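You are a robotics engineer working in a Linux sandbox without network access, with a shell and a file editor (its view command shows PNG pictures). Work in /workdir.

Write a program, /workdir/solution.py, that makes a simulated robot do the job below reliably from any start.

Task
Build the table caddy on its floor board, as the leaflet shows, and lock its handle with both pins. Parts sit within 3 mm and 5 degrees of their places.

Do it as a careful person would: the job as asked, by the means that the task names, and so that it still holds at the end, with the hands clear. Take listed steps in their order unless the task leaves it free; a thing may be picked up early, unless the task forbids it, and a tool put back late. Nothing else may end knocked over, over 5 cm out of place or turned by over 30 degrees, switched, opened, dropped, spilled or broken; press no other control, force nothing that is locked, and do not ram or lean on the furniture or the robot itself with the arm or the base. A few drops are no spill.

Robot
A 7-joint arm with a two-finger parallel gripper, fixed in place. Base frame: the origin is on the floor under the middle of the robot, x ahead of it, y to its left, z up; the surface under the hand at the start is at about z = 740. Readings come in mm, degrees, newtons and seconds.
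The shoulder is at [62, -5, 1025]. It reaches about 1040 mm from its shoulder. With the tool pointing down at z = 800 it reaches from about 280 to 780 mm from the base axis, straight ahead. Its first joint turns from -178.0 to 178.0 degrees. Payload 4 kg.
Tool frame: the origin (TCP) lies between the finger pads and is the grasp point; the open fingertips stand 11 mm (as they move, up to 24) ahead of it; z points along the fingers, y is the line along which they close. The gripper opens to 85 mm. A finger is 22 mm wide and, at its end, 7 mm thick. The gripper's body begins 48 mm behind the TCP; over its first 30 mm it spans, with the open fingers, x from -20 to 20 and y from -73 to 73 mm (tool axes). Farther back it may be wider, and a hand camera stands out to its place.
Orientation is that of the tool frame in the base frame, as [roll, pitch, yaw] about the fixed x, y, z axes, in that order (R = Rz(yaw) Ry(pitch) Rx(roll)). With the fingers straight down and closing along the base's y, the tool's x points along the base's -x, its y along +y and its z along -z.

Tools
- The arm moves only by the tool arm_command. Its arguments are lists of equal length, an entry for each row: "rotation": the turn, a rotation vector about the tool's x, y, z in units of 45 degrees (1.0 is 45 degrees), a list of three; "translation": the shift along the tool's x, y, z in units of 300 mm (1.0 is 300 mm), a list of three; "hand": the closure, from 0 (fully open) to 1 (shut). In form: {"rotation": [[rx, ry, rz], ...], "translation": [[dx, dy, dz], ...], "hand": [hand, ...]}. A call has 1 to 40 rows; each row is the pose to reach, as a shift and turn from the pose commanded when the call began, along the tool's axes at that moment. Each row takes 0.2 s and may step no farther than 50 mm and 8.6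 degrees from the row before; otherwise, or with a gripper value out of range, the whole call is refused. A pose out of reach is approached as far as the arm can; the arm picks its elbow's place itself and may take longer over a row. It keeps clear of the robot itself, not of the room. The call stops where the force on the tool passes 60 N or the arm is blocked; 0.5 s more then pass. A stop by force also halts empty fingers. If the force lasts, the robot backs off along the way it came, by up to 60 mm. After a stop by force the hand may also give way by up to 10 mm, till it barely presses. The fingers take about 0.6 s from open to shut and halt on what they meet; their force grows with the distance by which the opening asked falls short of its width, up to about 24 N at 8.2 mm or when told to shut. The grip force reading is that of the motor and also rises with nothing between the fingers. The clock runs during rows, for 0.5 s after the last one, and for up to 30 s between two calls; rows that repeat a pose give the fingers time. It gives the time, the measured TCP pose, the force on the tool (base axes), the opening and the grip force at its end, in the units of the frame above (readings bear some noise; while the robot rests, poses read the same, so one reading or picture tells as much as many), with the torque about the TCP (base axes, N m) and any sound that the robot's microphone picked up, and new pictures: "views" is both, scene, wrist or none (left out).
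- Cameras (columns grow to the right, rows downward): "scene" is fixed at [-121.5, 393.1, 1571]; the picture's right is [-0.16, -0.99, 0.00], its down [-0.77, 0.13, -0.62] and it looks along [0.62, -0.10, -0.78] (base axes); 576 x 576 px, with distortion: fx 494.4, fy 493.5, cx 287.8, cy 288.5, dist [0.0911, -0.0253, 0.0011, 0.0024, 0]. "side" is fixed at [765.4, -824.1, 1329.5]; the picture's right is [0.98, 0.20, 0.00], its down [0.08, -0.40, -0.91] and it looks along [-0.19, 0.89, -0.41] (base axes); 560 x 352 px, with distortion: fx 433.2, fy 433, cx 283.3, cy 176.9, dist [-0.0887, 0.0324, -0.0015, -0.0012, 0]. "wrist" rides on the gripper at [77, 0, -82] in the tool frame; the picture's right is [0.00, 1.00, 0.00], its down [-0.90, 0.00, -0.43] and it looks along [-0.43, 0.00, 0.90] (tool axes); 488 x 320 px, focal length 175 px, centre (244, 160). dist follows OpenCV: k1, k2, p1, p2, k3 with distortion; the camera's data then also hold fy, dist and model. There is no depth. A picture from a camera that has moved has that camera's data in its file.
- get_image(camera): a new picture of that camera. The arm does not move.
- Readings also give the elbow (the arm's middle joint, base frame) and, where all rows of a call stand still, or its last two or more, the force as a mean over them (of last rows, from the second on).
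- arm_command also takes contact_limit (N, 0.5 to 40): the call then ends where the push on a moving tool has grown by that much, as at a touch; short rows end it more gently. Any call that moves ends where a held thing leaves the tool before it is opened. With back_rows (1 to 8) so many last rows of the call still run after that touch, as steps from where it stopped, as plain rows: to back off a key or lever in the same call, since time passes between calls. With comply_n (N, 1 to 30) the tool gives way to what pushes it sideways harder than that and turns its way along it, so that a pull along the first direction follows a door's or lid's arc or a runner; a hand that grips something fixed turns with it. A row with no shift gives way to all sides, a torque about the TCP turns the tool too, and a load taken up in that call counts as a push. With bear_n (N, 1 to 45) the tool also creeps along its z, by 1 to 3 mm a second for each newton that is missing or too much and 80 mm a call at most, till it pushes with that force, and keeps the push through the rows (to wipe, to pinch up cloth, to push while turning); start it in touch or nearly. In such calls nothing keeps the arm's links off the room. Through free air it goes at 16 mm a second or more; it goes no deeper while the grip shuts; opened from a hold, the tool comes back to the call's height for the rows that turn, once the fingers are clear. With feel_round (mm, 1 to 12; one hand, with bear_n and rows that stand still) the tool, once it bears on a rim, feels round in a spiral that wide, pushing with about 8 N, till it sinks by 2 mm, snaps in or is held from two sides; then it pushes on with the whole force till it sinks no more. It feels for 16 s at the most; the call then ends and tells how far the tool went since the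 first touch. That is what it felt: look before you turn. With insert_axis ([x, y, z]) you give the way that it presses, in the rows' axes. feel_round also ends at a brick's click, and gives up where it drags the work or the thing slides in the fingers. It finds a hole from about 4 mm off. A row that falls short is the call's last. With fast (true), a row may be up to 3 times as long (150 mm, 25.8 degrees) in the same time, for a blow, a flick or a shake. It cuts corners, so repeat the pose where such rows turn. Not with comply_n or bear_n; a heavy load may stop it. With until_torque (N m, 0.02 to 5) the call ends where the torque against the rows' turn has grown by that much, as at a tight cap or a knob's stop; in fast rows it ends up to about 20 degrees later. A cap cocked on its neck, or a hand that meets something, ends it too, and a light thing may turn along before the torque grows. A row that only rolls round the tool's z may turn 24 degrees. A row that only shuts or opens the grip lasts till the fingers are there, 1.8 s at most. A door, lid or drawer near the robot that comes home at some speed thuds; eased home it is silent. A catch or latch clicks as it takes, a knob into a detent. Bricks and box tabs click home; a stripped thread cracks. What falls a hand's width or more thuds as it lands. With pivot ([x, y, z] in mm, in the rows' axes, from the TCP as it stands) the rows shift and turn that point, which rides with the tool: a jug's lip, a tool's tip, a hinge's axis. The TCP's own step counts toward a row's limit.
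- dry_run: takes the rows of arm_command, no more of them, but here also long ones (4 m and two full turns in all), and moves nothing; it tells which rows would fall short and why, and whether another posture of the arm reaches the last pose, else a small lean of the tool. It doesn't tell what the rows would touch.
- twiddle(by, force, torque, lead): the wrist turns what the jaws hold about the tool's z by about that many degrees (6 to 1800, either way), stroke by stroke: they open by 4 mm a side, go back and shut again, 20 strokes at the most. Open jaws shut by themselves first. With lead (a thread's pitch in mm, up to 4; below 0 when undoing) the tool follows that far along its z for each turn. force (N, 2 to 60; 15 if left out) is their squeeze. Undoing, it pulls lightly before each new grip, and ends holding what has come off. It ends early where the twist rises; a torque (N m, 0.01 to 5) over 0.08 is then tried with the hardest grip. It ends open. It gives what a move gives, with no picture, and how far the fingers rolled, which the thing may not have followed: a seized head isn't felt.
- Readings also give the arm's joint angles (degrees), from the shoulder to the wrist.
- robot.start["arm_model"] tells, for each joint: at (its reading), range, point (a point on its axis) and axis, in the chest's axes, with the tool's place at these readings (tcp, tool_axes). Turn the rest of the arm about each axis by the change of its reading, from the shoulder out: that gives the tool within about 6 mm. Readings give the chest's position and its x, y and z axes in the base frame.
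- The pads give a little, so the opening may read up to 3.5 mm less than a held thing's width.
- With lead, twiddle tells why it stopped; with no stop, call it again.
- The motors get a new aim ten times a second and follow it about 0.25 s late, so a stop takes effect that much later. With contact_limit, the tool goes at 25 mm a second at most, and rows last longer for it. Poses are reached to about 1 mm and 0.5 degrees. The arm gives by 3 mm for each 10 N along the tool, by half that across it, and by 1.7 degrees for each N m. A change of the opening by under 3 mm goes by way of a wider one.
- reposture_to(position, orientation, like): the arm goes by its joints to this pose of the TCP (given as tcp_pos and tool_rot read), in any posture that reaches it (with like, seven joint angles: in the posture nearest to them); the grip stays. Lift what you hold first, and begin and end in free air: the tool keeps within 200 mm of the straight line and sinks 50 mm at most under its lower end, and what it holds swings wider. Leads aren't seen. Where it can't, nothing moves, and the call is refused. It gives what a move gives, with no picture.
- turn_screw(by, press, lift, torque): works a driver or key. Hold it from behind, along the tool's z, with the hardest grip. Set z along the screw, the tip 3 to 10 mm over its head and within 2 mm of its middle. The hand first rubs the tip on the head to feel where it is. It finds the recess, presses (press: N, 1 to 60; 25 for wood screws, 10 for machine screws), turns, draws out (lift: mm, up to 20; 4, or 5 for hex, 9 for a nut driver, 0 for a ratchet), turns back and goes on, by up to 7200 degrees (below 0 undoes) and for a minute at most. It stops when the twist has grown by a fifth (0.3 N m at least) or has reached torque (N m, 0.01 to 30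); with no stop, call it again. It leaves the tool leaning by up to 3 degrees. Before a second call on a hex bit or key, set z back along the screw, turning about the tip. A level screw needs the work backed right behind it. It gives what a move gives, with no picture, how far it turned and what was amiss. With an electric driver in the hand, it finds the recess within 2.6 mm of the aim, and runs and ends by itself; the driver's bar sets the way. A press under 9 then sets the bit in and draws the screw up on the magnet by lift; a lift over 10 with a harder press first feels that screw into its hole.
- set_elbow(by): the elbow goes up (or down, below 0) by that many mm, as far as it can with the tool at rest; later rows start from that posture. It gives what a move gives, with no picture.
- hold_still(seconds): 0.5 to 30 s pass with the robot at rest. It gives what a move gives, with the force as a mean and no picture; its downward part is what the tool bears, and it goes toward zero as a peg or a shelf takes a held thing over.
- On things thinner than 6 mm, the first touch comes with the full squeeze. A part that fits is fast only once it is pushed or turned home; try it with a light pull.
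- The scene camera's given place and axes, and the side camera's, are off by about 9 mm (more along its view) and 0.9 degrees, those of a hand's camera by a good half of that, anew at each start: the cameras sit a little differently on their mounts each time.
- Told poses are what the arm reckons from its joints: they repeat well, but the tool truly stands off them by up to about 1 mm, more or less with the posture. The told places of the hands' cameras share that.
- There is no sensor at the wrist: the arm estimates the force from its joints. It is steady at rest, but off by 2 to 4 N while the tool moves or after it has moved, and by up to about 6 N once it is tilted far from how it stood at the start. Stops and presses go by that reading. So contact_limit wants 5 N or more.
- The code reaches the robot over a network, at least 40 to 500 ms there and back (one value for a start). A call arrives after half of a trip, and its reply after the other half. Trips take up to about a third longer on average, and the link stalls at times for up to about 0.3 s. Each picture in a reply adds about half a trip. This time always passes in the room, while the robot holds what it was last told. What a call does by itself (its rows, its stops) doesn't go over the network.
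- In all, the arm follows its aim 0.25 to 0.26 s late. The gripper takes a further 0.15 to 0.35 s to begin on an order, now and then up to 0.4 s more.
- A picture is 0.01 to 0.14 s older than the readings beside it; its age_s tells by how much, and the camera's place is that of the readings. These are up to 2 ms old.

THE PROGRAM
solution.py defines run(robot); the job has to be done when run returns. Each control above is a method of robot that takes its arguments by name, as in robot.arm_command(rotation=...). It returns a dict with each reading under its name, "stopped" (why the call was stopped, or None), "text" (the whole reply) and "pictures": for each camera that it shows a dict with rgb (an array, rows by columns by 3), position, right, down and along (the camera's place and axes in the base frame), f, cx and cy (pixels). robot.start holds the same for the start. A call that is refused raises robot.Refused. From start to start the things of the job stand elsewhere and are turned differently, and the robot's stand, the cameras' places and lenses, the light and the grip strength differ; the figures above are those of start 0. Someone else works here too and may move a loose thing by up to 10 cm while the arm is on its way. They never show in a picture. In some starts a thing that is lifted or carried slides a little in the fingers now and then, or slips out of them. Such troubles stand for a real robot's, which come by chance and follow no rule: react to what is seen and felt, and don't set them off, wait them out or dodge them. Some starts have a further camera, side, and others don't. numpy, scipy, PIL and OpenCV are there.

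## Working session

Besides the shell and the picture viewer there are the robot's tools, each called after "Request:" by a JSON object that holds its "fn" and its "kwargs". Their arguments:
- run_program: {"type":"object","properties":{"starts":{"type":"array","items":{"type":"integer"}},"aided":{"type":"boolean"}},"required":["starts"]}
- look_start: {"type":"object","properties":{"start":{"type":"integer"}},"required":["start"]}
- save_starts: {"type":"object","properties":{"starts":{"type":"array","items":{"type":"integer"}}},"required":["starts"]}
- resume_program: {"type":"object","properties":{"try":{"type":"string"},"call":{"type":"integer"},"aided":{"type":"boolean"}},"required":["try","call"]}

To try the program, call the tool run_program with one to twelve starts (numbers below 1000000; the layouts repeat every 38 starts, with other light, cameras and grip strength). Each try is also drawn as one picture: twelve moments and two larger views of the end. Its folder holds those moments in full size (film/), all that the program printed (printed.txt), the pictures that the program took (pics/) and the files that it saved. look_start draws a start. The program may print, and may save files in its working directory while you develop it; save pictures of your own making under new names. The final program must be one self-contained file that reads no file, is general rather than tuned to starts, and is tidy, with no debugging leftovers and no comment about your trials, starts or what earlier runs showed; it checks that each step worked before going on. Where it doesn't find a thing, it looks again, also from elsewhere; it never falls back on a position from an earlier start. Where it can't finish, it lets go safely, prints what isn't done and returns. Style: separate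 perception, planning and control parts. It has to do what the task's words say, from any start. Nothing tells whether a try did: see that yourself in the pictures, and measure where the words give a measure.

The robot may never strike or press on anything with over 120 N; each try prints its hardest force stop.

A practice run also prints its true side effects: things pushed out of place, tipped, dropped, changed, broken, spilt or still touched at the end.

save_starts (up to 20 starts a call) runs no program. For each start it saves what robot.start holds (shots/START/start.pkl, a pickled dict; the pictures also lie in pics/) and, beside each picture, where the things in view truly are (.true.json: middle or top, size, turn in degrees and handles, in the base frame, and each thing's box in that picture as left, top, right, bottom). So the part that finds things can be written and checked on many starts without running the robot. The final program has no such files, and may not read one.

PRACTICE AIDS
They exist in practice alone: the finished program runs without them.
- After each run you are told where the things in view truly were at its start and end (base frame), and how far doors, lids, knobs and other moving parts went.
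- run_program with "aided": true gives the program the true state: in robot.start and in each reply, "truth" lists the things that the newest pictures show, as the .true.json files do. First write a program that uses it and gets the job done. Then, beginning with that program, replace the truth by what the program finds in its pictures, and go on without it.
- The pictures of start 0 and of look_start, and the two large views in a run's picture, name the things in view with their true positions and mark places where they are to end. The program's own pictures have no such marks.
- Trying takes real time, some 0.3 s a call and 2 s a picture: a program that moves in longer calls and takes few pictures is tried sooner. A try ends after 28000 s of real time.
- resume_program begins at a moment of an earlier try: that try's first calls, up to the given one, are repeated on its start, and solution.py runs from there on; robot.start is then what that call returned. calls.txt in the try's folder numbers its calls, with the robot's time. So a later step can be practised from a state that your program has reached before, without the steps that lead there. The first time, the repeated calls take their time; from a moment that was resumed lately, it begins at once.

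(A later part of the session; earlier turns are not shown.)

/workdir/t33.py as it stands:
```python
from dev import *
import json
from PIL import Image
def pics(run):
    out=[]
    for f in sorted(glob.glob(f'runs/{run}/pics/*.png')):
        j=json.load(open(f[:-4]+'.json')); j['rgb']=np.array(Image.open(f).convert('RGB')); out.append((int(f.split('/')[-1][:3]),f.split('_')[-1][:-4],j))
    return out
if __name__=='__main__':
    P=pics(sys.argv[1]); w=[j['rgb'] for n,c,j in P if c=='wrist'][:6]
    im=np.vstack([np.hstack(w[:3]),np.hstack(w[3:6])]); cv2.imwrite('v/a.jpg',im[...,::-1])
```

```bash
cd /workdir && cat src/f_control.py
```

```text
# ======================================================================================
# Control
# ======================================================================================

class Trouble(Exception):
    """A step did not go as it should."""
    weight = 1      # toward giving up


class Moved(Trouble):
    """A thing is not where it was thought to be."""

    def __init__(self, body):
        super().__init__(f"the {body.name} is not where it was")
        self.body = body


class Misfit(Trouble):
    """A part does not go into its place."""
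    weight = 5


class Stuck(Trouble):
    """The planner knows no way on."""
    weight = 6


class GiveUp(Exception):
    """The job cannot be finished."""


LOOKOUT_Z = 1060.0
RETRY_OFFSETS = [(0, 0), (0, 0), (0, 1.4), (0, -1.4), (1.3, 0), (-1.3, 0), (1.2, 1.4), (-1.2, -1.4), (1.2, -1.4),
                 (-1.2, 1.4), (0, 2.8), (0, -2.8), (2.6, 0), (-2.6, 0)]
SLIDING_WAYS = [(24, 2.0, 0.0), (14, 3.5, -1.0), (14, 0.5, 1.0), (14, 2.0, -2.0)]     # the bar's stroke, dip and lift


class Arm:
    """The robot's arm and hand. Every move is given from the measured pose, so that errors don't add up."""

    def __init__(self, robot):
        self.robot, self.closure, self.hand = robot, 0.0, Body("hand", None)
        self.note(robot.start)

    def note(self, reply):
        self.pose = pose(reply["tcp_pos"], Rotation.from_euler("xyz", reply["tool_rot"], degrees=True).as_matrix())
        self.hand.local = self.pose
        self.width = float(np.clip(reply["width"], 0, FULL_OPENING))
        self.joints, self.elbow = reply["joint angles"], np.array(reply["elbow"], float)
        self.stopped = reply.get("stopped")

    def call(self, control, **arguments):
        try:
            self.note(getattr(self.robot, control)(**arguments))
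        except self.robot.Refused as refusal:
            raise Trouble(f"the robot refused a move: {refusal}") from refusal

    def follow(self, path, **options):
        """Goes through these tool poses, a row each. Returns False if the arm was stopped on the way."""
        path, origin = list(path), self.pose
        while path:
            rows = [inverse(origin) @ tool for tool in path[:40]]
            turns = [turn_vector(row[:3, :3]) for row in rows]
            count = next((i for i, vector in enumerate(turns) if np.linalg.norm(vector) > 165), len(rows))
            self.call("arm_command", rotation=[(vector / 45).tolist() for vector in turns[:count]],
                      translation=[(row[:3, 3] / 300).tolist() for row in rows[:count]],
                      hand=[self.closure] * count, views="none", **options)
            if self.stopped:
                return False
            origin, path = path[count - 1], path[count:]
        return True

    def glide(self, goal, step=15.0, **options):
        """A straight move."""
        first, last = tool_coordinates(self.pose), tool_coordinates(goal)
        last[5] = first[5] + wrap(last[5] - first[5])
        return self.follow(smooth_path([first, last], step, 4.0), **options)

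    def settle(self, goal, tries=2):
        """Takes up what friction in the joints has left of a move."""
        for _ in range(tries):
            distance, angle = gap(self.pose, goal)
            if distance > 0.35 or angle > 0.15:
                self.glide(goal)

    def set_opening(self, width):
        widths, closures = (0, 8.3, 17.3, 25.3, 41.9, 67.8, FULL_OPENING), (1, 0.9, 0.8, 0.7, 0.5, 0.2, 0)
        self.closure = float(np.interp(width, widths, closures))
        self.follow([self.pose] * 3)

    def rest(self):
        self.call("hold_still", seconds=0.5)

    def picture(self, camera):
        return self.robot.get_image(camera=camera)["pictures"][camera]


class Worker:
    """The skills: looking, travelling, taking a part and putting it somewhere."""

    def __init__(self, robot):
        self.arm, self.reach = Arm(robot), Reach(robot.start)
        self.scene = Scene(robot.start, self.arm.hand)
        self.planner = Planner(self.scene, self.reach)
        self.held, self.grasp = None, None
        self.aim = np.eye(4)        # the tool pose at which the present move is to take or leave a part

    # ---- looking

    def view(self, name, picture):
        tool = self.arm.pose
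        boxes = hand_boxes(round(self.arm.width)).grown(1.5).moved(tool)
        if name == "wrist":
            eye = np.array([picture["position"]], float)
            boxes = boxes.subset([boxes.subset(i).distance_to(eye)[0] > 8 for i in range(len(boxes.centre))])
        else:
            ends = (apply(tool, -self.reach.hand * Z), self.reach.shoulder)
            boxes = Boxes.join([boxes] + [Boxes.beam(end, self.arm.elbow, Z, 55, 55, 45) for end in ends])
        return self.scene.view(name, picture, boxes)

    def look(self, cameras=("wrist", "scene")):
        self.arm.rest()
        self.check_hold()
        return [self.view(name, self.arm.picture(name)) for name in cameras]

    def lookout(self, spot, height, roll):
        """A tool pose over a spot, drawn in as far as the arm needs, with the last joint at about `roll`."""
        azimuth = self.reach.azimuth(spot)
        radius = max(np.linalg.norm(spot[:2] - self.reach.shoulder[:2]), 340)
        while True:
            tool = pose(self.reach.polar(radius, azimuth, height), turn(Z * (azimuth + roll)) @ POINTING_DOWN)
            if self.reach.judge(tool[None])[0][0] > 35 or radius < 340:
                return tool
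            radius -= 15

    def look_from_above(self, spot, roll):
        hanging = apply(self.scene.in_hand(self.held), self.held.shape.corners)[:, 2].max() if self.held else 0
        self.travel(self.lookout(spot, LOOKOUT_Z + max(0, hanging - 70), roll))
        return self.look(self.scene.mounts)

    def seek(self, body, views=()):
        """Finds a thing that is not where it was thought to be, looking from further places if need be."""
        scene, spot, side = self.scene, body.middle(), np.sign(self.arm.joints[6])
        near_views, is_part = [view for view in views if view.name == "wrist"], body in scene.parts.values()
        for swing, roll in ((0, 60), (0, 150), (0, -60), (-22, -140), (22, -90), (-40, 0), (40, 90)):
            try:
                fresh = self.look_from_above(apply(flat(0, 0, 0, swing), spot), roll * side)
            except Moved:
                raise
            except Trouble:
                continue
            if near_views and is_part and body not in scene.things():
                scene.review(near_views + fresh)
            if near_views and scene.locate(body, near_views + fresh, spot, 300 if swing == 0 else 520):
                if body.parent or not is_part or self.held:
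                    return
                fresh += self.views_around(body.middle())
                if scene.find(body, fresh, body.middle(), 60 + np.max(body.shape.high - body.shape.low) / 2):
                    return scene.review(fresh)
            near_views += [view for view in fresh if view.name == "wrist"]
        raise GiveUp(f"the {body.name} is nowhere to be seen")

    def views_around(self, spot):
        """Pictures of a spot from close by and from several sides."""
        views, side = [], np.sign(self.arm.joints[6])
        for roll in (120, 20, -80):
            for height in (150, 230):
                tool = self.lookout(spot, spot[2] + height, roll * side)
                if hand_boxes(round(self.arm.width)).moved(tool).clearance(self.planner.obstacles()) > 25:
                    with contextlib.suppress(Trouble):
                        self.travel(tool)
                        views += self.look()
                        break
        return views

    def check_on(self, body, views, bar_shifted=False):
        """Makes sure that a thing at rest is where it is thought to be."""
        before = body.pose
        if not self.scene.follow_up(body, views, bar_shifted):
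            raise Moved(body)
        distance, angle = gap(before, body.pose)
        if distance > 9 or angle > 5:
            raise Trouble(f"the {body.name} has shifted")

    def check_hold(self):
        """Notices a part that has left the fingers."""
        if self.held and not self.grasp.holds(self.arm.width):
            part, self.held = self.held, None
            part.put(part.pose)
            self.scene.placed.discard(part)
            self.arm.set_opening(self.grasp.width + 2 * FINGER_ROOMS[-1])
            self.arm.glide(self.arm.pose @ pose(-self.grasp.standoff * Z), step=10.0)
            raise Moved(part)

    # ---- moving

    def raise_elbow(self):
        """The arm lets its elbow drift aside, while the planner reckons with it up."""
        sag = self.reach.joints(self.arm.pose[None])[1][0, 2] - self.arm.elbow[2]
        if sag > 20:
            self.arm.call("set_elbow", by=sag)
            self.check_hold()

    def straighten_arm(self):
        """High over the table, brings the arm into the elbow-up posture that the planner reckons with."""
        azimuth = self.reach.azimuth(self.arm.pose[:3, 3])
        self.arm.call("reposture_to", position=self.arm.pose[:3, 3].tolist(), orientation=[180, 0, azimuth + 120],
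                      like=[azimuth, 20, 0, 80, 0, 80, 120])

    def travel(self, goal):
        """Takes the hand to a pose through free air."""
        for _ in range(3):
            path = self.planner.route(self.arm.pose, goal, round(self.arm.width), self.held, self.arm.joints[6])
            if path is None:
                if self.held or self.arm.pose[2, 3] < LOOKOUT_Z - 5:
                    self.feel_to(shifted(self.arm.pose, np.clip(LOOKOUT_Z - self.arm.pose[2, 3], 0, 40) * Z))
                else:
                    self.straighten_arm()
                continue
            arrived = self.arm.follow(path)
            self.check_hold()
            if not arrived:
                break
            self.raise_elbow()
            distance, angle = gap(self.arm.pose, goal)
            if distance < 8 and angle < 4:
                return
        raise Trouble("the arm did not get through")

    def ease_to(self, goal):
        """A slow, straight move."""
        self.arm.glide(goal, step=6.0)
        self.check_hold()

    def feel_to(self, goal, limit=8.0):
        """A straight move that ends at a touch. Returns how far it fell short."""
        self.arm.glide(goal, step=5.0, contact_limit=limit)
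        self.check_hold()
        return gap(self.arm.pose, goal)[0]

    def carrying(self, frame):
        """The tool pose that brings the held part to this pose."""
        return frame @ inverse(self.scene.in_hand(self.held))

    # ---- taking and putting

    def take(self, part, grasp):
        arm, scene, source = self.arm, self.scene, self.planner.source_of(part)
        self.aim = source.pose @ grasp.tool
        opening = self.planner.opening(self.aim, grasp, self.planner.obstacles(part))[0]
        arm.set_opening(opening)
        self.travel(self.aim @ pose(-grasp.standoff * Z))
        self.check_on(part, self.look())
        tool = part.pose @ grasp.tool
        arm.glide(tool @ pose((8 - grasp.standoff) * Z))
        if self.feel_to(tool @ pose(-8 * Z)) > 3 or self.feel_to(tool) > 3:
            arm.glide(tool @ pose(-grasp.standoff * Z))
            raise Moved(part)
        arm.settle(tool)
        miss = inverse(tool) @ arm.pose
        arm.set_opening(0)
        if not grasp.holds(arm.width):
            arm.set_opening(opening)
            arm.glide(tool @ pose(-grasp.standoff * Z))
            raise Moved(part)
        part.anchor = inverse(grasp.tool @ in_pad_plane(miss))
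        scene.hang(part)
        self.held, self.grasp = part, grasp
        if source.run:
            self.ease_to(shifted(arm.pose, -source.run * source.way_in))

    def measure_hold(self, station, views, refine=True):
        """Corrects where the held part sits in the fingers and makes sure that it can still get to its station.

        Returns whether it has slid.
        """
        part = self.held
        seen, slid = self.scene.follow_hold(part, views, refine)
        if not seen and part.shape is not PIN:
            raise Trouble(f"the {part.name} is not seen where it should be in the fingers")
        if slid > LEAST_SLIDE:
            self.grasp = Grasp(part.shape, inverse(part.anchor), self.grasp.width)
            if np.isinf(self.planner.costs(part, station, [self.grasp])[0]):
                raise Trouble(f"the {part.name} has slid too far in the fingers")
        return slid > LEAST_SLIDE

    def hovering(self, station):
        """The tool pose that holds the part before a station; higher over a socket, as far as the arm reaches."""
        extras = (35, 18, 0) if station.way_in[2] < -0.9 else (0,)
        tools = np.array([self.carrying(station.short_of(station.run + extra)) for extra in extras])
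        return next((tool for tool, margin in zip(tools, self.reach.judge(tools)[0]) if margin > 8), tools[-1])

    def hover(self, station):
        self.aim = self.carrying(station.pose)
        self.travel(self.hovering(station))

    def line_up(self, station):
        """Measures the held part and its station, and brings the part to just before the way in."""
        near = False
        for _ in range(6):
            views = self.look()
            slid = self.measure_hold(station, views, not (near and self.held.shape is PIN))   # its tip merges with a hole
            if station.parent:
                self.check_on(station.parent, views)
            near = not slid
            goal = self.carrying(station.short_of(station.depth + 5)) if near else self.hovering(station)
            distance, angle = gap(self.arm.pose, goal)
            self.ease_to(goal)
            if near and distance < 2 and angle < 0.8:
                return

    def push_in(self, station, offset):
        """Moves the held part along its way in till it meets something. Returns how far it is from its place."""
        stages = np.arange(station.depth + 1.5, 4, -9.0 if np.any(station.lean) else -16.5)
        for distance in np.append(stages, -6):
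            goal = shifted(self.carrying(station.short_of(distance)), offset)
            if self.feel_to(goal, 9.0) > 3 and distance > 0:
                break
            if distance > station.depth:
                self.arm.settle(goal)
        return (station.pose - self.held.pose)[:3, 3] @ station.way_in

    def put(self, station):
        """Lowers the held part into a station and lets go of it there."""
        part = self.held
        if self.grasp.rough:
            return self.lay_down(station)
        self.hover(station)
        for x, y in RETRY_OFFSETS:
            self.line_up(station)
            short = self.push_in(station, station.pose[:3, :3] @ (x, y, 0))
            if short < (5.0 if part.shape is PIN else 2.5):
                return self.let_go(station)
            if part.shape is PIN and abs(short - station.depth) < 8:    # it stands on the rim: that tells how low it hangs
                felt = shifted(part.pose, (short - station.depth + 0.4) * station.way_in)
                part.anchor = shifted(part.anchor, (inverse(self.arm.pose) @ felt - part.anchor)[:3, 3])
                self.scene.hang(part)
            self.ease_to(self.carrying(station.short_of(station.depth + 8)))
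            self.ease_to(self.hovering(station))
        raise Misfit(f"the {part.name} does not go in")

    def lay_down(self, station):
        """Lowers the held part over a free spot, however it hangs in the fingers, till it touches, and lets go."""
        self.hover(station)
        self.feel_to(shifted(self.carrying(station.pose), -25 * Z), 7.0)
        self.let_go(Station(self.held.pose))

    def enter_hole(self, station):
        """Brings the tip of the held bar into an end board. A miss shows as the light caddy gives way."""
        for across, up in RETRY_OFFSETS[:6]:
            self.line_up(station)
            offset = station.frame[:3, :3] @ (0, across, up)
            tools = [shifted(self.carrying(station.short_of(station.depth + way)), offset) for way in (1.5, -14, 8)]
            self.ease_to(tools[0])
            self.arm.settle(tools[0])
            if self.feel_to(tools[1], 7.0) < 3 and self.scene.follow_drag(self.look()) < 3:
                return
            self.ease_to(tools[2])
        raise Misfit("the handle bar does not go into its hole")

    def slide(self, station):
        """Pushes the held bar on to a station, stroke by stroke. Where it jams, the light caddy goes along.

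        An end board leans with the bar that rubs in it, so a bar that runs through just one goes with its tip dipped.
        """
        side = np.sign(station.local[0, 3])
        hole, hinge = pose((side * SLOT_X, 0, HOLE_Z)), np.cross(Z, station.local_way) * abs(side)

        def tool(left, dip, lift):
            local = shifted(station.local, lift * Z - left * station.local_way)
            return self.carrying(station.frame @ hole @ pose(rotation=turn(hinge * dip)) @ inverse(hole) @ local)

        def to_go():
            return (station.pose - self.held.pose)[:3, 3] @ station.way_in

        for stroke, dip, lift in SLIDING_WAYS:
            self.ease_to(tool(to_go(), dip, lift))
            for _ in range(int(150 / stroke)):
                short = self.feel_to(tool(max(to_go() - stroke, 0) if to_go() > stroke + 4 else 0, dip, lift), 7.0)
                if self.scene.follow_drag(self.look()) > 4 or short > 4:
                    break
                if to_go() < 4:
                    return self.ease_to(self.carrying(station.pose))
            self.ease_to(tool(to_go() + 7, dip, lift))
        self.leave_threaded()
        raise Misfit("the handle bar jams in its hole")

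    def leave_threaded(self):
        """Lets go of the bar where it is in the end boards."""
        floor = self.scene.floor
        self.let_go(Station(inverse(floor.pose) @ self.held.pose, floor))

    def rock(self, station, stroke):
        """The end boards lean with the bar that rubs in them: ever shorter strokes leave them upright round it."""
        strokes = [0] + [reach * (-1) ** i for i, reach in enumerate(np.arange(stroke, 1.5, -0.8))] + [0, 0]
        self.arm.follow(self.carrying(station.short_of(-way))
                        for way in np.interp(np.arange(0, len(strokes) - 1, 0.2), range(len(strokes)), strokes))
        self.check_hold()
        self.arm.settle(self.carrying(station.pose))

    def let_go(self, station):
        part, self.held = self.held, None
        tool = self.arm.pose
        part.put(station.pose, station.parent)
        self.scene.placed.add(part)
        self.arm.set_opening(self.planner.opening(tool, self.grasp, self.planner.obstacles(part))[0])
        self.arm.glide(tool @ pose(-self.grasp.standoff * Z), step=10.0)
        self.check_on(part, self.look(), bar_shifted=part.shape is BAR)
```

```bash
cd /workdir && cat src/g_job.py; cat x_debug.py x_collect.py
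```

```text
# ======================================================================================
# The job
# ======================================================================================

STEPS = {END_BOARD: "both end boards", RAIL: "both side rails", DIVIDER: "the divider", BAR: "the handle bar",
         PIN: "both pins"}
BALANCED_X = SLOT_X - 3     # the middle of a bar that is balanced in one end board
MOST_SETBACKS = 30
MOST_MOVES = 60


class Job(Worker):
    """The leaflet's steps, in their order."""

    def __init__(self, robot):
        super().__init__(robot)
        self.first_views = [self.view(name, picture) for name, picture in robot.start["pictures"].items()]
        self.centrings = 0

    # ---- finding things

    def survey(self):
        """Finds everything on the table and corrects the cameras' places."""
        scene, arm = self.scene, self.arm
        camera = next(view for view in self.first_views if view.name == "scene").pose
        spot = apply(camera, Z * (TABLE_Z - camera[2, 3]) / camera[2, 2])
        spot = scene.floor_guesses(self.first_views, spot, 450)[0][:3, 3]
        arm.glide(shifted(arm.pose, max(0, LOOKOUT_Z - arm.pose[2, 3]) * Z), step=30)
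        if arm.joints[1] < 0 or abs(arm.joints[2]) > 60 or abs(arm.joints[4]) > 45:
            self.straighten_arm()
        side = np.sign(arm.joints[6])
        for scale in (1.0, 1.0, 0.85, 1.15):
            views = []
            for swing, roll, inward in ((0, 150, 0.9), (-8, 70, 1), (8, -70, 1)):
                with contextlib.suppress(Trouble):
                    views += self.look_from_above(apply(flat(0, 0, 0, swing * side), spot) * inward * scale, roll * side)
            if len(views) > len(scene.mounts):
                if scene.align_cameras(views, spot) and np.linalg.norm(scene.floor.middle() - spot) < 130:
                    break
                spot = scene.floor.middle()
            side = -side
        else:
            raise GiveUp("the floor board is nowhere to be seen")
        for body in (scene.kits["end kit"], scene.leaflet, scene.kits["rail kit"], scene.bar):
            if not scene.find(body, views, scene.floor.middle(), 520):
                body.put(scene.floor.pose)
                self.seek(body, views)
            scene.calibrate(views)
        for roll in (-140, -50, 45, 140):
            with contextlib.suppress(Trouble):
                self.travel(self.lookout(scene.floor.middle(), 900, roll * side))
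                views += self.look(["wrist"])
        scene.calibrate(views)

    # ---- what is done and what is not

    def sitter(self, shape, parent, local):
        """The part that sits in a seat, if any."""
        for part in self.scene.parts.values():
            if part.shape is shape and part.parent is parent:
                gaps = [gap(part.local @ twin, local) for twin in shape.twins]
                if any(distance < 3 and angle < 5 for distance, angle in gaps):
                    return part
        return None

    def open_seats(self, shape):
        return [seat for seat in self.scene.seats(shape) if not self.sitter(shape, *seat)]

    def spare(self, shape):
        seated = [self.sitter(shape, *seat) for seat in self.scene.seats(shape)]
        return [part for part in self.scene.parts.values() if part.shape is shape and part not in seated]

    def undone(self):
        return [shape for shape in STEPS if self.open_seats(shape)]

    def off_centre(self, limit, most_tries):
        """Whether the handle bar is to be centred once more."""
        return abs(self.scene.bar.local[0, 3]) > limit and self.centrings < most_tries

    # ---- the steps

    def fetch(self, parts, goals):
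        """Gets one of the parts into the hand, a loose one first. Returns the station that it is to be brought to."""
        parts = [self.held] if self.held else [part for part in parts if part.parent is None] or parts
        move = self.planner.next_move(parts, goals, self.grasp if self.held else None)
        if move is None:
            raise Stuck(f"no way to bring the {parts[0].name} to its place")
        if not self.held:
            self.take(*move[:2])
        return move[2]

    def fit_part(self, shape):
        """Puts an end board, a slat or a pin in from above. A pin leans away from the end board till it is past it."""
        goals = [[Station(local, parent, depth=SEAT_DEPTH[shape], lean=Y * 5 * np.sign(local[0, 3]) * (shape is PIN))]
                 for parent, local in self.open_seats(shape)]
        self.put(self.fetch(self.spare(shape), goals))

    def start_handle(self):
        """Pushes the bar through one end board till it is balanced there."""
        floor, bar = self.scene.floor, self.scene.bar
        entries = [Station(flat(-side * BALANCED_X, 0, HOLE_Z), floor, side * X, depth=134) for side in (1, -1)]
        station = self.fetch([bar], [entries])
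        if station.parent is not floor:
            return self.put(station)
        self.hover(station)
        self.enter_hole(station)
        self.slide(station)
        self.let_go(station)

    def push_handle(self):
        """Takes the bar that hangs in an end board and pushes it on: through the other one, or just to the middle."""
        floor, bar = self.scene.floor, self.scene.bar
        offset, begin = bar.local[0, 3], Station(bar.local, floor)
        target = np.sign(offset) * BALANCED_X if abs(offset) > BALANCED_X + 15 else 0.0
        level = min((flat(target, 0, HOLE_Z) @ twin for twin in BAR.twins), key=lambda seat: gap(seat, bar.local)[1])
        home = Station(level, floor, -np.sign(offset) * X, depth=36, run=abs(offset - target))
        grasp = self.planner.cheapest(bar, *self.planner.taking(bar), [home])[1]
        if grasp is None:
            raise Stuck("no way to push the handle bar through")
        self.take(bar, grasp)
        try:
            if abs(offset) > 25 and not target:
                self.enter_hole(home)
            else:
                self.centrings += not target
                self.measure_hold(home, self.look())
        except Trouble:
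            if self.held:
                self.ease_to(self.carrying(begin.pose))
                self.let_go(begin)
            raise
        self.slide(home)
        if not target:
            self.rock(home, 9.0 if len(self.scene.family(bar)) == 1 else 2.5)
        self.let_go(home)
        if not target:
            self.check_on(bar, self.look_from_above(floor.middle(), 80 * np.sign(self.arm.joints[6])), bar_shifted=True)

    def next_step(self):
        """Does the next move that the leaflet asks for. Returns False if there is none."""
        bar, undone = self.scene.bar, self.undone()
        if not undone:
            return False
        if self.held and self.held.shape is not undone[0]:
            self.set_down()
        elif undone[0] is PIN and len(self.open_seats(PIN)) == 2 and not self.held and self.off_centre(1.3, 2):
            self.push_handle()
        elif undone[0] is not BAR:
            self.fit_part(undone[0])
        elif bar.parent is self.scene.floor:
            self.push_handle()
        else:
            self.start_handle()
        return True

    def centre_handle(self):
        """Sets the pinned bar right if the pins have drawn it aside. Returns whether it was touched."""
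        if self.off_centre(1.8, 4):
            with contextlib.suppress(Stuck):
                self.push_handle()
                return True
        return False

    def inspect(self):
        """Checks each part of the caddy from above, with the hand well clear."""
        floor, side = self.scene.floor, np.sign(self.arm.joints[6])
        views = self.look_from_above(floor.middle(), 80 * side) + self.look_from_above(floor.middle(), -80 * side)
        for part in self.scene.parts.values():
            if not self.scene.confirmed(views, [part]) or part.shape is END_BOARD:
                self.check_on(part, views, bar_shifted=True)

    def recover(self, trouble):
        """Finds again whatever has moved or is lost; after other trouble, checks on everything."""
        scene = self.scene
        if self.held is scene.bar and len(scene.bearings()):
            self.leave_threaded()
        lost = [body for body in (scene.floor, *scene.parts.values()) if body not in scene.things()]
        if isinstance(trouble, Moved):
            lost += [trouble.body] * (trouble.body not in lost)
        elif self.held and (isinstance(trouble, Stuck) or self.grasp.rough):
            return self.get_rid_of_part()
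        elif not lost:
            views = self.look_from_above(scene.floor.middle(), 60 * np.sign(self.arm.joints[6]))
            if self.held:
                scene.follow_hold(self.held, views)
                self.grasp = Grasp(self.held.shape, inverse(self.held.anchor), self.grasp.width)
            roots = {part.lineage()[-1] for part in scene.parts.values()} - {scene.hand} | {scene.floor}
            lost = [root for root in scene.things() if root in roots
                    and (not scene.follow_up(root, views, bar_shifted=True)
                         or isinstance(trouble, Stuck) and root in scene.parts.values())]
        for body in lost:
            self.seek(body)

    def build(self):
        trouble, setbacks = None, 0
        for _ in range(MOST_MOVES):
            try:
                if trouble:
                    self.recover(trouble)
                    trouble = None
                if not self.next_step():
                    self.inspect()
                    if not self.undone() and not self.centre_handle():
                        return
            except Trouble as setback:
                trouble, setbacks = setback, setbacks + setback.weight
                if not isinstance(setback, Moved):
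                    self.planner.failures.append(self.aim)
                if setbacks > MOST_SETBACKS:
                    break
        raise GiveUp(str(trouble or "the parts do not stay in their places"))

    def set_down(self):
        """Puts the held part into a holder or onto the table."""
        rest = self.planner.cheapest(self.held, [self.grasp], np.zeros(1), self.planner.rests(self.held))[2]
        if rest is None:
            raise Stuck(f"no place to set the {self.held.name} down")
        self.put(rest)

    def get_rid_of_part(self):
        """Lays the held part down as it hangs in the fingers."""
        places = self.planner.open_places(self.held, [self.held.pose[:3, :3]])
        station = self.planner.cheapest(self.held, [self.grasp], np.zeros(1), places)[2]
        spot, ground = self.planner.free_spots(self.held, 1)[0]
        self.lay_down(station or Station(resting_pose(self.held.shape, self.held.pose[:3, :3], ground + 20, spot)))

    def stand_down(self):
        """Puts down whatever is held and takes the hand away."""
        for way in (self.set_down, self.get_rid_of_part):
            with contextlib.suppress(Trouble):
                if self.held:
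                    way()
        with contextlib.suppress(Trouble):
            self.travel(self.lookout(self.arm.pose[:3, 3], LOOKOUT_Z, 0))


def run(robot):
    job = Job(robot)
    try:
        job.survey()
        job.build()
        print("The caddy is built and its handle is locked with both pins.")
    except (GiveUp, Trouble) as reason:
        job.stand_down()
        print(f"Stopped: {reason}. Not fitted: {', '.join(STEPS[shape] for shape in job.undone()) or 'nothing'}.")
import pickle, time, traceback, sys
np.set_printoptions(suppress=True,precision=2,linewidth=200)
_LOG=open('log.txt','w'); _D={'n':0,'truth':None,'t':0,'calls':0,'pics':0}
def _p(*a): print(f"[{_D['calls']:3d} {_D['t']:5.0f}]",*a,file=_LOG,flush=True)
def _p6(T): return np.r_[T[:3,3],turn_vector(T[:3,:3])]
class _Robot:
    def __init__(s,r): s.r=r; s.start=r.start; s.Refused=r.Refused
    def __getattr__(s,k):
        f=getattr(s.r,k)
        def g(**kw):
            rep=f(**kw); _D['calls']+=1; _D['t']=rep.get('time',_D['t']) or _D['t']
            if rep.get('truth'): _D['truth']=rep['truth']
            if k!='get_image':
                _D['last']=rep
                snd=[l for l in rep['text'].splitlines() if 'sound' in l.lower() or 'heard' in l.lower()]
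                if rep.get('stopped') or snd or k=='set_elbow' or (k=='arm_command' and 'contact_limit' in kw): _p('   ',k,len(kw.get('hand',[])),np.array(rep['tcp_pos']),'F',np.array(rep['force']),'w',rep['width'],(rep.get('stopped') or '')[:45],np.array(rep['joint angles']) if k=='set_elbow' else '',snd or '')
            return rep
        return g
_NAMES={END_BOARD:'end board',RAIL:'side rail',DIVIDER:'short divider',BAR:'handle bar',PIN:'locking pin',FLOOR:'caddy floor'}
def _err(b):
    c=[t for t in _D['truth'] or [] if t['name']==_NAMES.get(b.shape)]
    if not c: return ''
    t=min(c,key=lambda t:np.linalg.norm(t['centre']-b.middle())); return f"err {np.round(b.middle()-t['centre'],1)} tilt {t['tilt']}"
def _overlay(views,bodies,scene,tag):
    ims=[]
    for v in views[:3]:
        S=EdgeSamples(v,bodies,solids_of(scene.things())); s=2 if v.name=='wrist' else 4
        im=cv2.resize(v.rgb,None,fx=s,fy=s,interpolation=cv2.INTER_CUBIC)
        if S.count:
            off,con=S.measure(1.5)
            for p,o,c in zip(S.pixels,off,con):
                q=(p+0.5)*s-0.5; cv2.circle(im,(int(q[0]*16),int(q[1]*16)),12,(0,255,0) if abs(o)<0.7 and c>0.04 else (255,0,255),-1,cv2.LINE_AA,4)
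        if v.name!='wrist':
            c=np.clip(v.project(bodies[-1].middle())[0],80,v.size-80).astype(int); im=im[(c[1]-80)*s:(c[1]+80)*s,(c[0]-70)*s:(c[0]+70)*s]
        ims.append(cv2.copyMakeBorder(im,0,max(0,640-im.shape[0]),0,0,0)[:640])
    cv2.imwrite(f"o{_D['calls']:03d}_{tag}.jpg",np.hstack(ims)[...,::-1],[1,88])
def _state(scene):
    B=[scene.hand,scene.grip,scene.floor,scene.leaflet,*scene.kits.values(),*scene.parts.values()]
    return dict(bodies={b.name:(b.local.copy(),b.parent.name if b.parent else None,b in scene.placed) for b in B},anchors={b.name:b.anchor for b in B},mounts={n:m.local.copy() for n,m in scene.mounts.items()},usual=scene.usual)
def _dump(scene,views,tag,extra):
    vs=[dict(name=v.name,png=cv2.imencode('.png',v.rgb)[1],told=v.told,focal=v.focal,centre=v.centre,dist=v.distortion,boxes=(v.robot_boxes.centre,v.robot_boxes.half,v.robot_boxes.axes)) for v in views]
    pickle.dump(dict(state=_state(scene),views=vs,truth=_D['truth'],extra=extra),open(f"d{_D['calls']:03d}_{tag}.pkl",'wb'))
def _wrap(cls,name,pre=None,post=None):
    f=getattr(cls,name)
    def g(self,*a,**k):
        x=pre(self,*a,**k) if pre else None
        r=f(self,*a,**k)
        if post: post(self,x,r,*a,**k)
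        return r
    setattr(cls,name,g)
def _sup(s,views,bodies): return ' '.join(f'{v.name[:2]}{a:.2f}/{n}' for v in views[:3] for a,n in [s.support([v],bodies)])
def _pre_up(s,b,views,*a,**k): _dump(s,views,'up',b.name); return b.pose
def _post_up(s,x,r,b,views,*a,**k):
    _p('follow_up',b.name,r,'moved',_p6(inverse(x)@b.pose),f'barx {s.bar.local[0,3]:.1f}' if s.bar.parent is s.floor else '',_sup(s,views,[b]),_err(b)); _overlay(views,s.family(b.lineage()[-1])[:-1]+[s.family(b.lineage()[-1])[-1]],s,'up')
def _pre_hold(s,b,views,*a,**k): _dump(s,views,'hold',b.name)
def _post_hold(s,x,r,b,views,*a,**k): _p('hold',b.name,r[0],f'{r[1]:.1f}','slid',_p6(s.in_hand(b)@inverse(_D['anchor'])),_sup(s,views,[b]),_err(b)); _overlay(views,[b],s,'hold')
_wrap(Scene,'follow_up',_pre_up,_post_up); _wrap(Scene,'follow_hold',_pre_hold,_post_hold)
_wrap(Scene,'find',lambda s,b,views,*a,**k:_dump(s,views,'find',(b.name,a)) if _D['calls']>40 else None,lambda s,x,r,b,views,*a,**k:_p('find',b.name,r,_p6(b.pose),f'{s.support(views,[b])[0]:.2f}',_err(b)))
def _desc(s,g,part): return f'{"ROUGH "*g.rough}w{g.width:.0f} tip{np.round(apply(g.tool,Z*fingertip(g.width)))} tilt{np.degrees(np.arccos(min(1,-(part@g.tool)[2,2]))):.0f}'
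_wrap(Worker,'take',lambda s,part,g:_p('TAKE',part.name,_desc(s,g,part.pose)),lambda s,x,r,*a:(_D.update(anchor=s.held.anchor),_p('  taken w',s.arm.width,np.array(s.arm.joints))))
_wrap(Worker,'put',lambda s,st:_p('PUT',st.parent and st.parent.name,_p6(st.local),_desc(s,s.grasp,st.pose)))
_wrap(Worker,'enter_hole',lambda s,st:_p('ENTER',_p6(st.local),_desc(s,s.grasp,st.pose)))
_wrap(Worker,'seek',lambda s,b,*a:_p('SEEK',b.name,b.middle()))
_wrap(Worker,'views_around',lambda s,b:_p('EXAMINE',b))
_wrap(Worker,'lay_down',lambda s,st:_p('LAY',_p6(st.pose)))
_wrap(Job,'inspect',lambda s:_p('INSPECT'),lambda s,x,r:_p('  ',{n:np.round(_p6(p.local),1).tolist() for n,p in s.scene.parts.items()}))
_wrap(Worker,'push_in',None,lambda s,x,r,st,*a:_p('  pushed: short',round(r,1),'off',_p6(inverse(st.pose)@s.held.pose),np.array(s.arm.joints)))
_ti=Trouble.__init__
def _tinit(s,*a): Exception.__init__(s,*a); _p('TROUBLE',*a); _D.setdefault('tr',[]).append(f"{_D['calls']}:{a[0][4:40]}")
Trouble.__init__=_tinit
_run=run
def run(robot):
    t=time.process_time()
    try: _run(_Robot(robot))
    except Exception: _p(traceback.format_exc()); print(traceback.format_exc()[-300:])
    _p('cpu',time.process_time()-t); print('troubles:',len(_D.get('tr',[])),list(dict.fromkeys(_D.get('tr',[])))[:4],'t',_D['t'])
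def _collect(robot):
    job=Job(robot); sc=job.scene; arm=job.arm
    rnd=np.random.default_rng(int(np.asarray(robot.start['pictures']['scene']['rgb']).sum()))
    job.survey()
    mode=int(rnd.integers(4)); _p('MODE',mode)
    for _ in range([0,1,2,4][mode]):
        try: job.next_step()
        except Trouble as t: job.recover(t)
    for shape in [(END_BOARD,DIVIDER,PIN),(END_BOARD,RAIL,PIN),(RAIL,PIN,BAR),(DIVIDER,BAR,PIN)][mode]:
        try:
            part=[p for p in job.spare(shape)][int(rnd.integers(len(job.spare(shape))))]
            g,c=job.planner.taking(part); job.take(part,g[int(c.argmin())])
            goal=job.lookout(sc.floor.middle(),1000+40*(shape is END_BOARD),job.arm.joints[6]*0.5)
            path=job.planner.route(arm.pose,goal,round(arm.width),part,arm.joints[6])
            k=int(rnd.integers(3,min(len(path),24)+1)); arm.closure=1.0
            rows=[inverse(arm.pose)@t for t in path[:min(k+2,len(path))]]
            arm.call('arm_command',rotation=[(turn_vector(r[:3,:3])/45).tolist() for r in rows],translation=[(r[:3,3]/300).tolist() for r in rows],hand=[1.0]*(len(rows)-3)+[0.55]*3,views='none')
            arm.rest(); arm.set_opening(0)
            try: job.check_hold()
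            except Moved: pass
            spot=part.middle(); side=np.sign(arm.joints[6])
            far=job.look_from_above(spot,60*side)+job.look_from_above(spot,150*side)
            known=[b.middle() for b in sc.things() if b.shape is shape]
            c=[t for t in _D['truth'] if t['name']==_NAMES[shape] and all(np.linalg.norm(np.array(t['centre'])-m)>6 for m in known)]
            _p('DROPPED',part.name,'from',spot,'to',[(t['centre'],t['tilt']) for t in c])
            near=job.views_around(np.array(c[0]['centre'],float)) if c else []
            _dump(sc,far+near,'drop',(part.name,spot,len(far),c))
        except Trouble as t:
            if job.held: break
    job.travel(job.lookout(sc.floor.middle(),LOOKOUT_Z,0))
_run=_collect
```

```bash
cd /workdir && export OMP_NUM_THREADS=1 OPENBLAS_NUM_THREADS=1 && python build.py x_debug.py && cat sim.py simdrop.py t35.py lg.sh summ.py | head -220; ls runs
```

```text
2486 lines
"""Kinematic dry run of the job logic."""
from dev import *
import sys
class R:
    class Refused(Exception): pass
    def __init__(s,i): s.start=start(i)
LEAF=pickle.load(open('v/leaf.pkl','rb'))
def setup(i):
    job=Job(R(i)); sc=job.scene; B=true_bodies(i); t=truth(i)
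    sc.floor.put(B['floor'].pose); 
    for k in KITS: sc.kits[k].put(B[k].pose)
    if 'bar' in B: sc.bar.put(B['bar'].pose)
    else: return None
    L=LEAF[i]; mid=apply(L,LEAFLET.middle)[:2] if i!=21 else (560,534)
    sc.leaflet.put(flat(*mid,741,-45)@pose((0,-72,0)))
    sc.placed|={sc.floor,sc.leaflet,sc.bar,*sc.kits.values()}
    arm=job.arm; job.log=[]; job.minroom=99
    def follow(path,**k):
        path=np.array(list(path)); rooms,rolls=job.reach.judge(np.concatenate([arm.pose[None],path])); rolls=np.unwrap(rolls,period=360)
        arm.joints=list(arm.joints); arm.joints[6]+=rolls[-1]-rolls[0]; arm.pose=arm.hand.local=path[-1]; job.minroom=min(job.minroom,rooms.min()); return True
    arm.follow=follow
    def set_opening(w): arm.width=w if w else job.want
    arm.set_opening=set_opening
    arm.pose=arm.hand.local=job.lookout(sc.floor.middle(),1000,60); arm.joints=[0]*6+[job.reach.judge(arm.pose[None])[1][0]]
    job.look=lambda *a:[]; job.check_on=lambda *a,**k:None; job.measure_hold=lambda *a:False; job.raise_elbow=lambda:None; job.inspect=lambda:None
    sc.follow_up=lambda *a,**k:True; sc.follow_drag=lambda *a:0.0; sc.follow_hold=lambda *a,**k:(True,0); job.seek=lambda *a:None
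    def push_in(st,off): follow([job.carrying(st.pose)]); return 0
    job.push_in=push_in
    take=job.take
    def tk(part,g): job.want=g.width; take(part,g)
    job.take=tk
    lg=job.let_go
    def let_go(st):
        g=job.grasp; job.log.append(f"{job.held.name[:1]}{'' if st.parent in (sc.floor,sc.bar) else '>'+(st.parent.name[0] if st.parent else 'T')}:w{g.width:.0f}t{np.degrees(np.arccos(min(1,-(st.pose@g.tool)[2,2]))):.0f}"+(str(np.round(apply(g.tool,Z*fingertip(g.width))[1:]).astype(int).tolist()).replace(' ','') if job.held.shape is PIN else '')); lg(st)
    job.let_go=let_go
    def tinit(s,*a): Exception.__init__(s,*a); job.log.append('!!'+str(a[0])[:25])
    Trouble.__init__=tinit
    return job
def go(job):
    try: job.build(); return 'ok'
    except GiveUp as e: return 'FAIL'
if __name__=='__main__':
    for i in eval(sys.argv[1]):
        t=time.time(); job=setup(i)
        if job is None: print(i,'no truth'); continue
        r=go(job); print(i,r,f'room {job.minroom:.0f} {time.time()-t:.0f}s',' '.join(x for x in job.log if not x.endswith('t0') or '>' in x),flush=True)
"""Planning test with parts dropped at random."""
from sim import *
def settle(sc,part,spot,rng):
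    sh=part.shape; others=Boxes.join([TABLE]+[b.boxes() for b in sc.things() if b is not part])
    base=turn(Z*rng.uniform(0,360))@resting_turns(sh)[0]@sh.twins[rng.integers(len(sh.twins))][:3,:3]
    vol=sh.boxes.half.prod(1); com=vol@sh.boxes.centre/vol.sum()
    a=base@sh.long_axis; b=np.cross(Z,a)
    def height(p):
        R=turn(b*p[0])@turn(a*p[1])@base; F=pose(np.r_[spot,0]-R@com,R); z=1100.
        for _ in range(40):
            c=sh.boxes.moved(shifted(F,z*Z)).clearance(others,200)
            if c<0.15: break
            z-=c
        return z,shifted(F,z*Z)
    p=np.zeros(2); h,F=height(p)
    for step in (12,6,3,1.5,0.7):
        for _ in range(5):
            c=[(height(p+step*np.array(d)),p+step*np.array(d)) for d in ((1,0),(-1,0),(0,2),(0,-2),(1,2),(1,-2),(-1,2),(-1,-2))]
            (h2,F2),p2=min(c,key=lambda x:x[0][0])
            if h2>h-0.02 or np.abs(p2).max()>60: break
            h,F,p=h2,F2,p2
    return F,p
def trial(i,shape,seed):
    rng=np.random.default_rng(seed); job=setup(i)
    if job is None: return None
    sc=job.scene
    for sh in STEPS:
        if sh is shape: break
        for (par,loc),part in zip(sc.seats(sh),[p for p in sc.parts.values() if p.shape is sh]): part.put(par.pose@loc,par)
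    parts=[p for p in sc.parts.values() if p.shape is shape]; seats=sc.seats(shape); k=rng.permutation(len(seats))
    if len(parts)==2: parts[0].put(seats[k[1]][0].pose@seats[k[1]][1],seats[k[1]][0])
    part=parts[-1]; goal=(seats[k[0]][0].pose@seats[k[0]][1])[:2,3]
    for _ in range(20):
        u=rng.uniform(); F,p=settle(sc,part,part.middle()[:2]*(1-u)+goal*u+rng.normal(size=2)*25,rng)
        if apply(F,shape.middle)[2]<860: break
    part.put(F); mid=part.middle()
    def lay(st):
        job.hover(st); job.arm.follow([job.carrying(st.pose)]); part=job.held; job.let_go(st); job.log.append('(rough)')
        R=part.pose[:3,:3]; a=R@shape.long_axis; base=resting_turns(shape)[0]
        part.put(resting_pose(shape,turn(Z*(bearing(a)-bearing(base@shape.long_axis)))@base,apply(part.pose,shape.corners)[:,2].min(),part.middle()))
    job.lay_down=lay
    job.undone=lambda:[shape] if job.open_seats(shape) else []
    job.centre_handle=lambda:False; r=go(job)
    return r,f'{i} {seed} {part.name} {r} floor-frame {np.round(apply(inverse(sc.floor.pose),mid))} lean {np.round(p)} room {job.minroom:.0f} '+' '.join(dict.fromkeys(job.log))
if __name__=='__main__':
    shape=eval(sys.argv[1]); n=ok=0; t=time.time(); moves=[]
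    for seed in eval(sys.argv[2]):
        r=trial(seed%38,shape,seed)
        if r:
            n+=1; ok+=r[0]=='ok'
            if r[0]!='ok' or len(sys.argv)>3: print(r[1],flush=True)
    print(ok,'of',n,f'{time.time()-t:.0f}s')
"""Survey replay from a run's pictures."""
from t33 import *
class R:
    class Refused(Exception): pass
    def __init__(s,i): s.start=start(i)
def replay(run):
    i=int(run.split('start')[1])%38; P=pics(run); r=R(i); r.start=dict(r.start); r.start['pictures']={c:j for n,c,j in P if n==0}
    job=Job(r); scene=job.scene; views=[]; k=len(r.start['pictures']); rest=[p for p in P if p[0]>0][:3*k]
    CAM=inverse(tool_of(start(0)))@View('wrist',start(0)['pictures']['wrist'],Body('m',None),None).told
    for g in range(3):
        grp=rest[g*k:g*k+k]; w=[j for n,c,j in grp if c=='wrist'][0]
        job.arm.pose=job.arm.hand.local=View('wrist',w,Body('m',None),None).told@inverse(CAM); job.arm.elbow=job.reach.joints(job.arm.pose[None])[1][0]
        views+=[job.view(c,j) for n,c,j in grp]
    B=true_bodies(i); t=time.time()
    ok=scene.align_cameras(views,apply(job.arm.pose,Z*0)); out=[ok,np.round(scene.floor.middle()-B['floor'].middle())]
    if ok:
        for body,n in ((scene.kits["end kit"],'end kit'),(scene.leaflet,''),(scene.kits["rail kit"],'rail kit'),(scene.bar,'bar')):
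            f=scene.find(body,views,scene.floor.middle(),520); scene.calibrate(views); out+=[f,np.round(body.middle()-B[n].middle()) if n in B else '']
    print(run,k,*out,f'{time.time()-t:.0f}s',flush=True)
if __name__=='__main__':
    for run in sys.argv[1:]: replay(run)
#!/bin/bash
# lg.sh run [from] [to]
awk -v a=${2:-0} -v b=${3:-99999} '{n=substr($0,2,index($0,"]")-2); split(n,x," "); if (substr($0,1,1)!="[" || (x[1]>=a && x[1]<=b)) print}' runs/$1/log.txt | grep -v "arm_command.*w [0-9.]* *$" | grep -v set_elbow | sed 's/  */ /g; s/\[ /[/g; s/stopped in row//; s/: the force on the tool.*/ touch/' | awk '!s[$0]++' | cut -c1-160
import sys,glob,re
for d in sorted(glob.glob(f'runs/{sys.argv[1]}_start*'),key=lambda d:int(d.split('start')[1])):
    L=open(d+'/log.txt').read().splitlines(); out=[]; cur=None
    for l in L:
        n=l[1:l.find(']')].split()[0] if l.startswith('[') else ''
        if 'TAKE' in l: w=l.split('TAKE')[1].split(); out.append(f' {w[0][0]}')
        elif 'PUT' in l and not re.search('PUT (floor|handle)',l): out.append('>'+l.split('PUT ')[1][0])
        elif 'pushed' in l: s=float(l.split('short')[1].split()[0]); out.append('.' if s<2.5 else f'x{s:.0f}')
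        elif 'ENTER' in l: out.append('E')
        elif 'TROUBLE' in l: out.append(f'[{n}:'+re.sub('the |is not where it was','',l.split('TROUBLE ')[1])[:22].strip()+']')
        elif ' hold ' in l:
            m=re.search(r'(True|False) ([\d.]+) slid',l)
            if m and float(m[2])>2.8: out.append(f'~{float(m[2]):.0f}')
            if m and m[1]=='False': out.append('?')
        elif 'heard' in l: out.append('<'+l.split('heard: ')[1][:5]+'>')
        elif 'Traceback' in l: out.append(' CRASH')
    print(d.split('start')[1],''.join(out)[:int(sys.argv[2]) if len(sys.argv)>2 else 330],L[-1].split(']')[-1][:9])
003_start0
004_start24
005_start2
006_start16
006_start19
006_start21
006_start22
006_start26
006_start3
006_start30
006_start33
006_start34
006_start37
006_start5
006_start8
007_start0
008_start0
009_start0
009_start2
009_start24
010_start0
010_start1
010_start2
010_start24
010_start3
010_start4
011_start4
012_start0
012_start1
012_start15
012_start19
012_start2
012_start24
012_start3
012_start4
013_start24
014_start4
015_start4
016_start43
016_start44
016_start45
016_start46
016_start54
016_start58
016_start60
016_start64
016_start67
016_start70
016_start71
016_start75
017_start102
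017_start105
017_start92
018_start119
018_start120
018_start121
018_start122
018_start130
018_start143
018_start147
018_start151
019_start200
019_start201
019_start202
019_start203
019_start204
019_start205
019_start206
019_start207
019_start208
019_start209
019_start210
019_start211
```

```bash
cd /workdir && export OMP_NUM_THREADS=1 OPENBLAS_NUM_THREADS=1 && (timeout 500 python sim.py "range(0,38,3)" > o1.txt 2>&1 &) ; timeout 500 python t35.py 016_start43 016_start44 016_start45 016_start46 016_start54 016_start58 016_start60 016_start64 016_start67 016_start70 016_start71 016_start75 018_start119 018_start120 018_start121 018_start122 019_start200 019_start201 019_start202 019_start203 > o2.txt 2>&1; cat o1.txt o2.txt
```

```text
0 ok room 27 14s p:w16t15[12,5] p:w16t0[-9,5]
3 ok room 21 12s e:w12t8 p:w16t0[8,5] p:w16t0[-9,5]
6 ok room 14 8s e:w12t23 e:w12t23 p:w16t15[12,5] p:w16t0[-9,5]
9 ok room 20 12s p:w16t0[8,5] p:w16t0[-9,5]
12 ok room 26 11s p:w16t0[8,5] p:w16t0[-9,5]
15 ok room 19 8s e:w40t30 e:w12t23 h:w16t15 p:w16t30[18,7] p:w16t0[-9,5]
18 ok room 27 8s e:w12t23 e:w12t15 p:w16t0[8,5] p:w16t0[-9,5]
21 ok room 25 10s p:w16t0[-9,5] p:w16t0[8,5]
24 ok room 9 9s e:w40t8 p:w16t15[-12,5] p:w16t0[8,5]
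27 ok room 20 7s e:w12t15 e:w12t8 h:w16t15 p:w16t15[12,5] p:w16t0[-9,5]
30 ok room 33 12s e:w12t8 e:w12t8 p:w16t0[8,5] p:w16t0[-9,5]
33 ok room -1 8s e:w12t15 e:w12t8 s:w8t15 h:w16t30 p:w16t45[21,9] p:w16t0[-9,5]
36 ok room 23 11s e:w12t8 p:w16t0[8,5] p:w16t0[8,5]
016_start43 3 True [ 2. -0.  0.] True [2. 1. 0.] True  False [-570. -229. -749.] True [2. 0. 0.] 20s
016_start44 3 True [-0.  0.  0.] True [-0. -0.  0.] True  True [-1. -0. -0.] True [ 0.  0. -0.] 19s
016_start45 3 True [ 0.  0. -0.] True [0. 2. 1.] True  True [-0.  0. -0.] True [1. 0. 1.] 21s
016_start46 3 True [-0.  1. -0.] True [-1.  2. -0.] True  True [ 0.  1. -1.] True [ 0.  1. -1.] 19s
016_start54 3 True [ 0.  1. -0.] True [ 0. -0. -0.] True  True [90. 79. -1.] True [ 0.  0. -0.] 20s
016_start58 3 True [ 1. -2. -0.] True [ 0. -2.  0.] True  True [75. 93. -0.] True [-1. -2.  2.] 18s
016_start60 3 True [ 0. -2.  0.] True [ 0. -2. -0.] True  True [ 1. -2.  0.] True [ 1. -1.  0.] 27s
016_start64 3 True [-1. -0.  0.] True [-1. -0.  0.] True  True [ 61. -62.  -1.] True [-1. -0.  0.] 26s
016_start67 3 False [ 1. -3. -0.] 1s
016_start70 3 True [ 0. -1. -0.] True [ 0. -0.  0.] True  True [ 0. -0. -1.] True [ 0. -1. -1.] 20s
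016_start71 3 True [-2.  2.  0.] True [-2.  0.  0.] True  True [ 1.  2. -1.] True [-0.  2. -0.] 20s
016_start75 3 True [ 1. -1. -0.] True [1. 0. 0.] True  True [ 1.  0. -0.] True [ 2.  0. -0.] 19s
018_start119 3 True [ 1. -0. -0.] True [ 1. -0.  0.] True  True [2. 0. 0.] True [2. 0. 0.] 18s
018_start120 3 True [-0.  1.  0.] True [0. 0. 0.] True  True [-1. -0. -1.] True [-0.  1. -1.] 21s
018_start121 3 True [1. 1. 0.] True [-0.  1.  1.] True  True [ 1.  2. -0.] True [1. 1. 0.] 20s
018_start122 3 True [ 1. -1. -0.] True [-1. -0. -0.] True  True [91. 79. -1.] True [ 2. -1. -0.] 28s
019_start200 3 True [-1. -0. -0.] True [-1. -0.  1.] True  True [-1. -1. -0.] True [-1. -1.  0.] 28s
019_start201 3 True [ 1.  0. -0.] True [ 1.  0. -0.] True  True [ 1.  1. -0.] True [ 1.  0. -0.] 22s
019_start202 3 True [ 1.  2. -0.] True [0. 1. 1.] False  True [91. 83. -0.] True [1. 3. 0.] 20s
019_start203 3 True [-0. -1.  0.] True [-1. -1.  1.] True  True [88. 81. -1.] True [-1. -0.  0.] 23s
```

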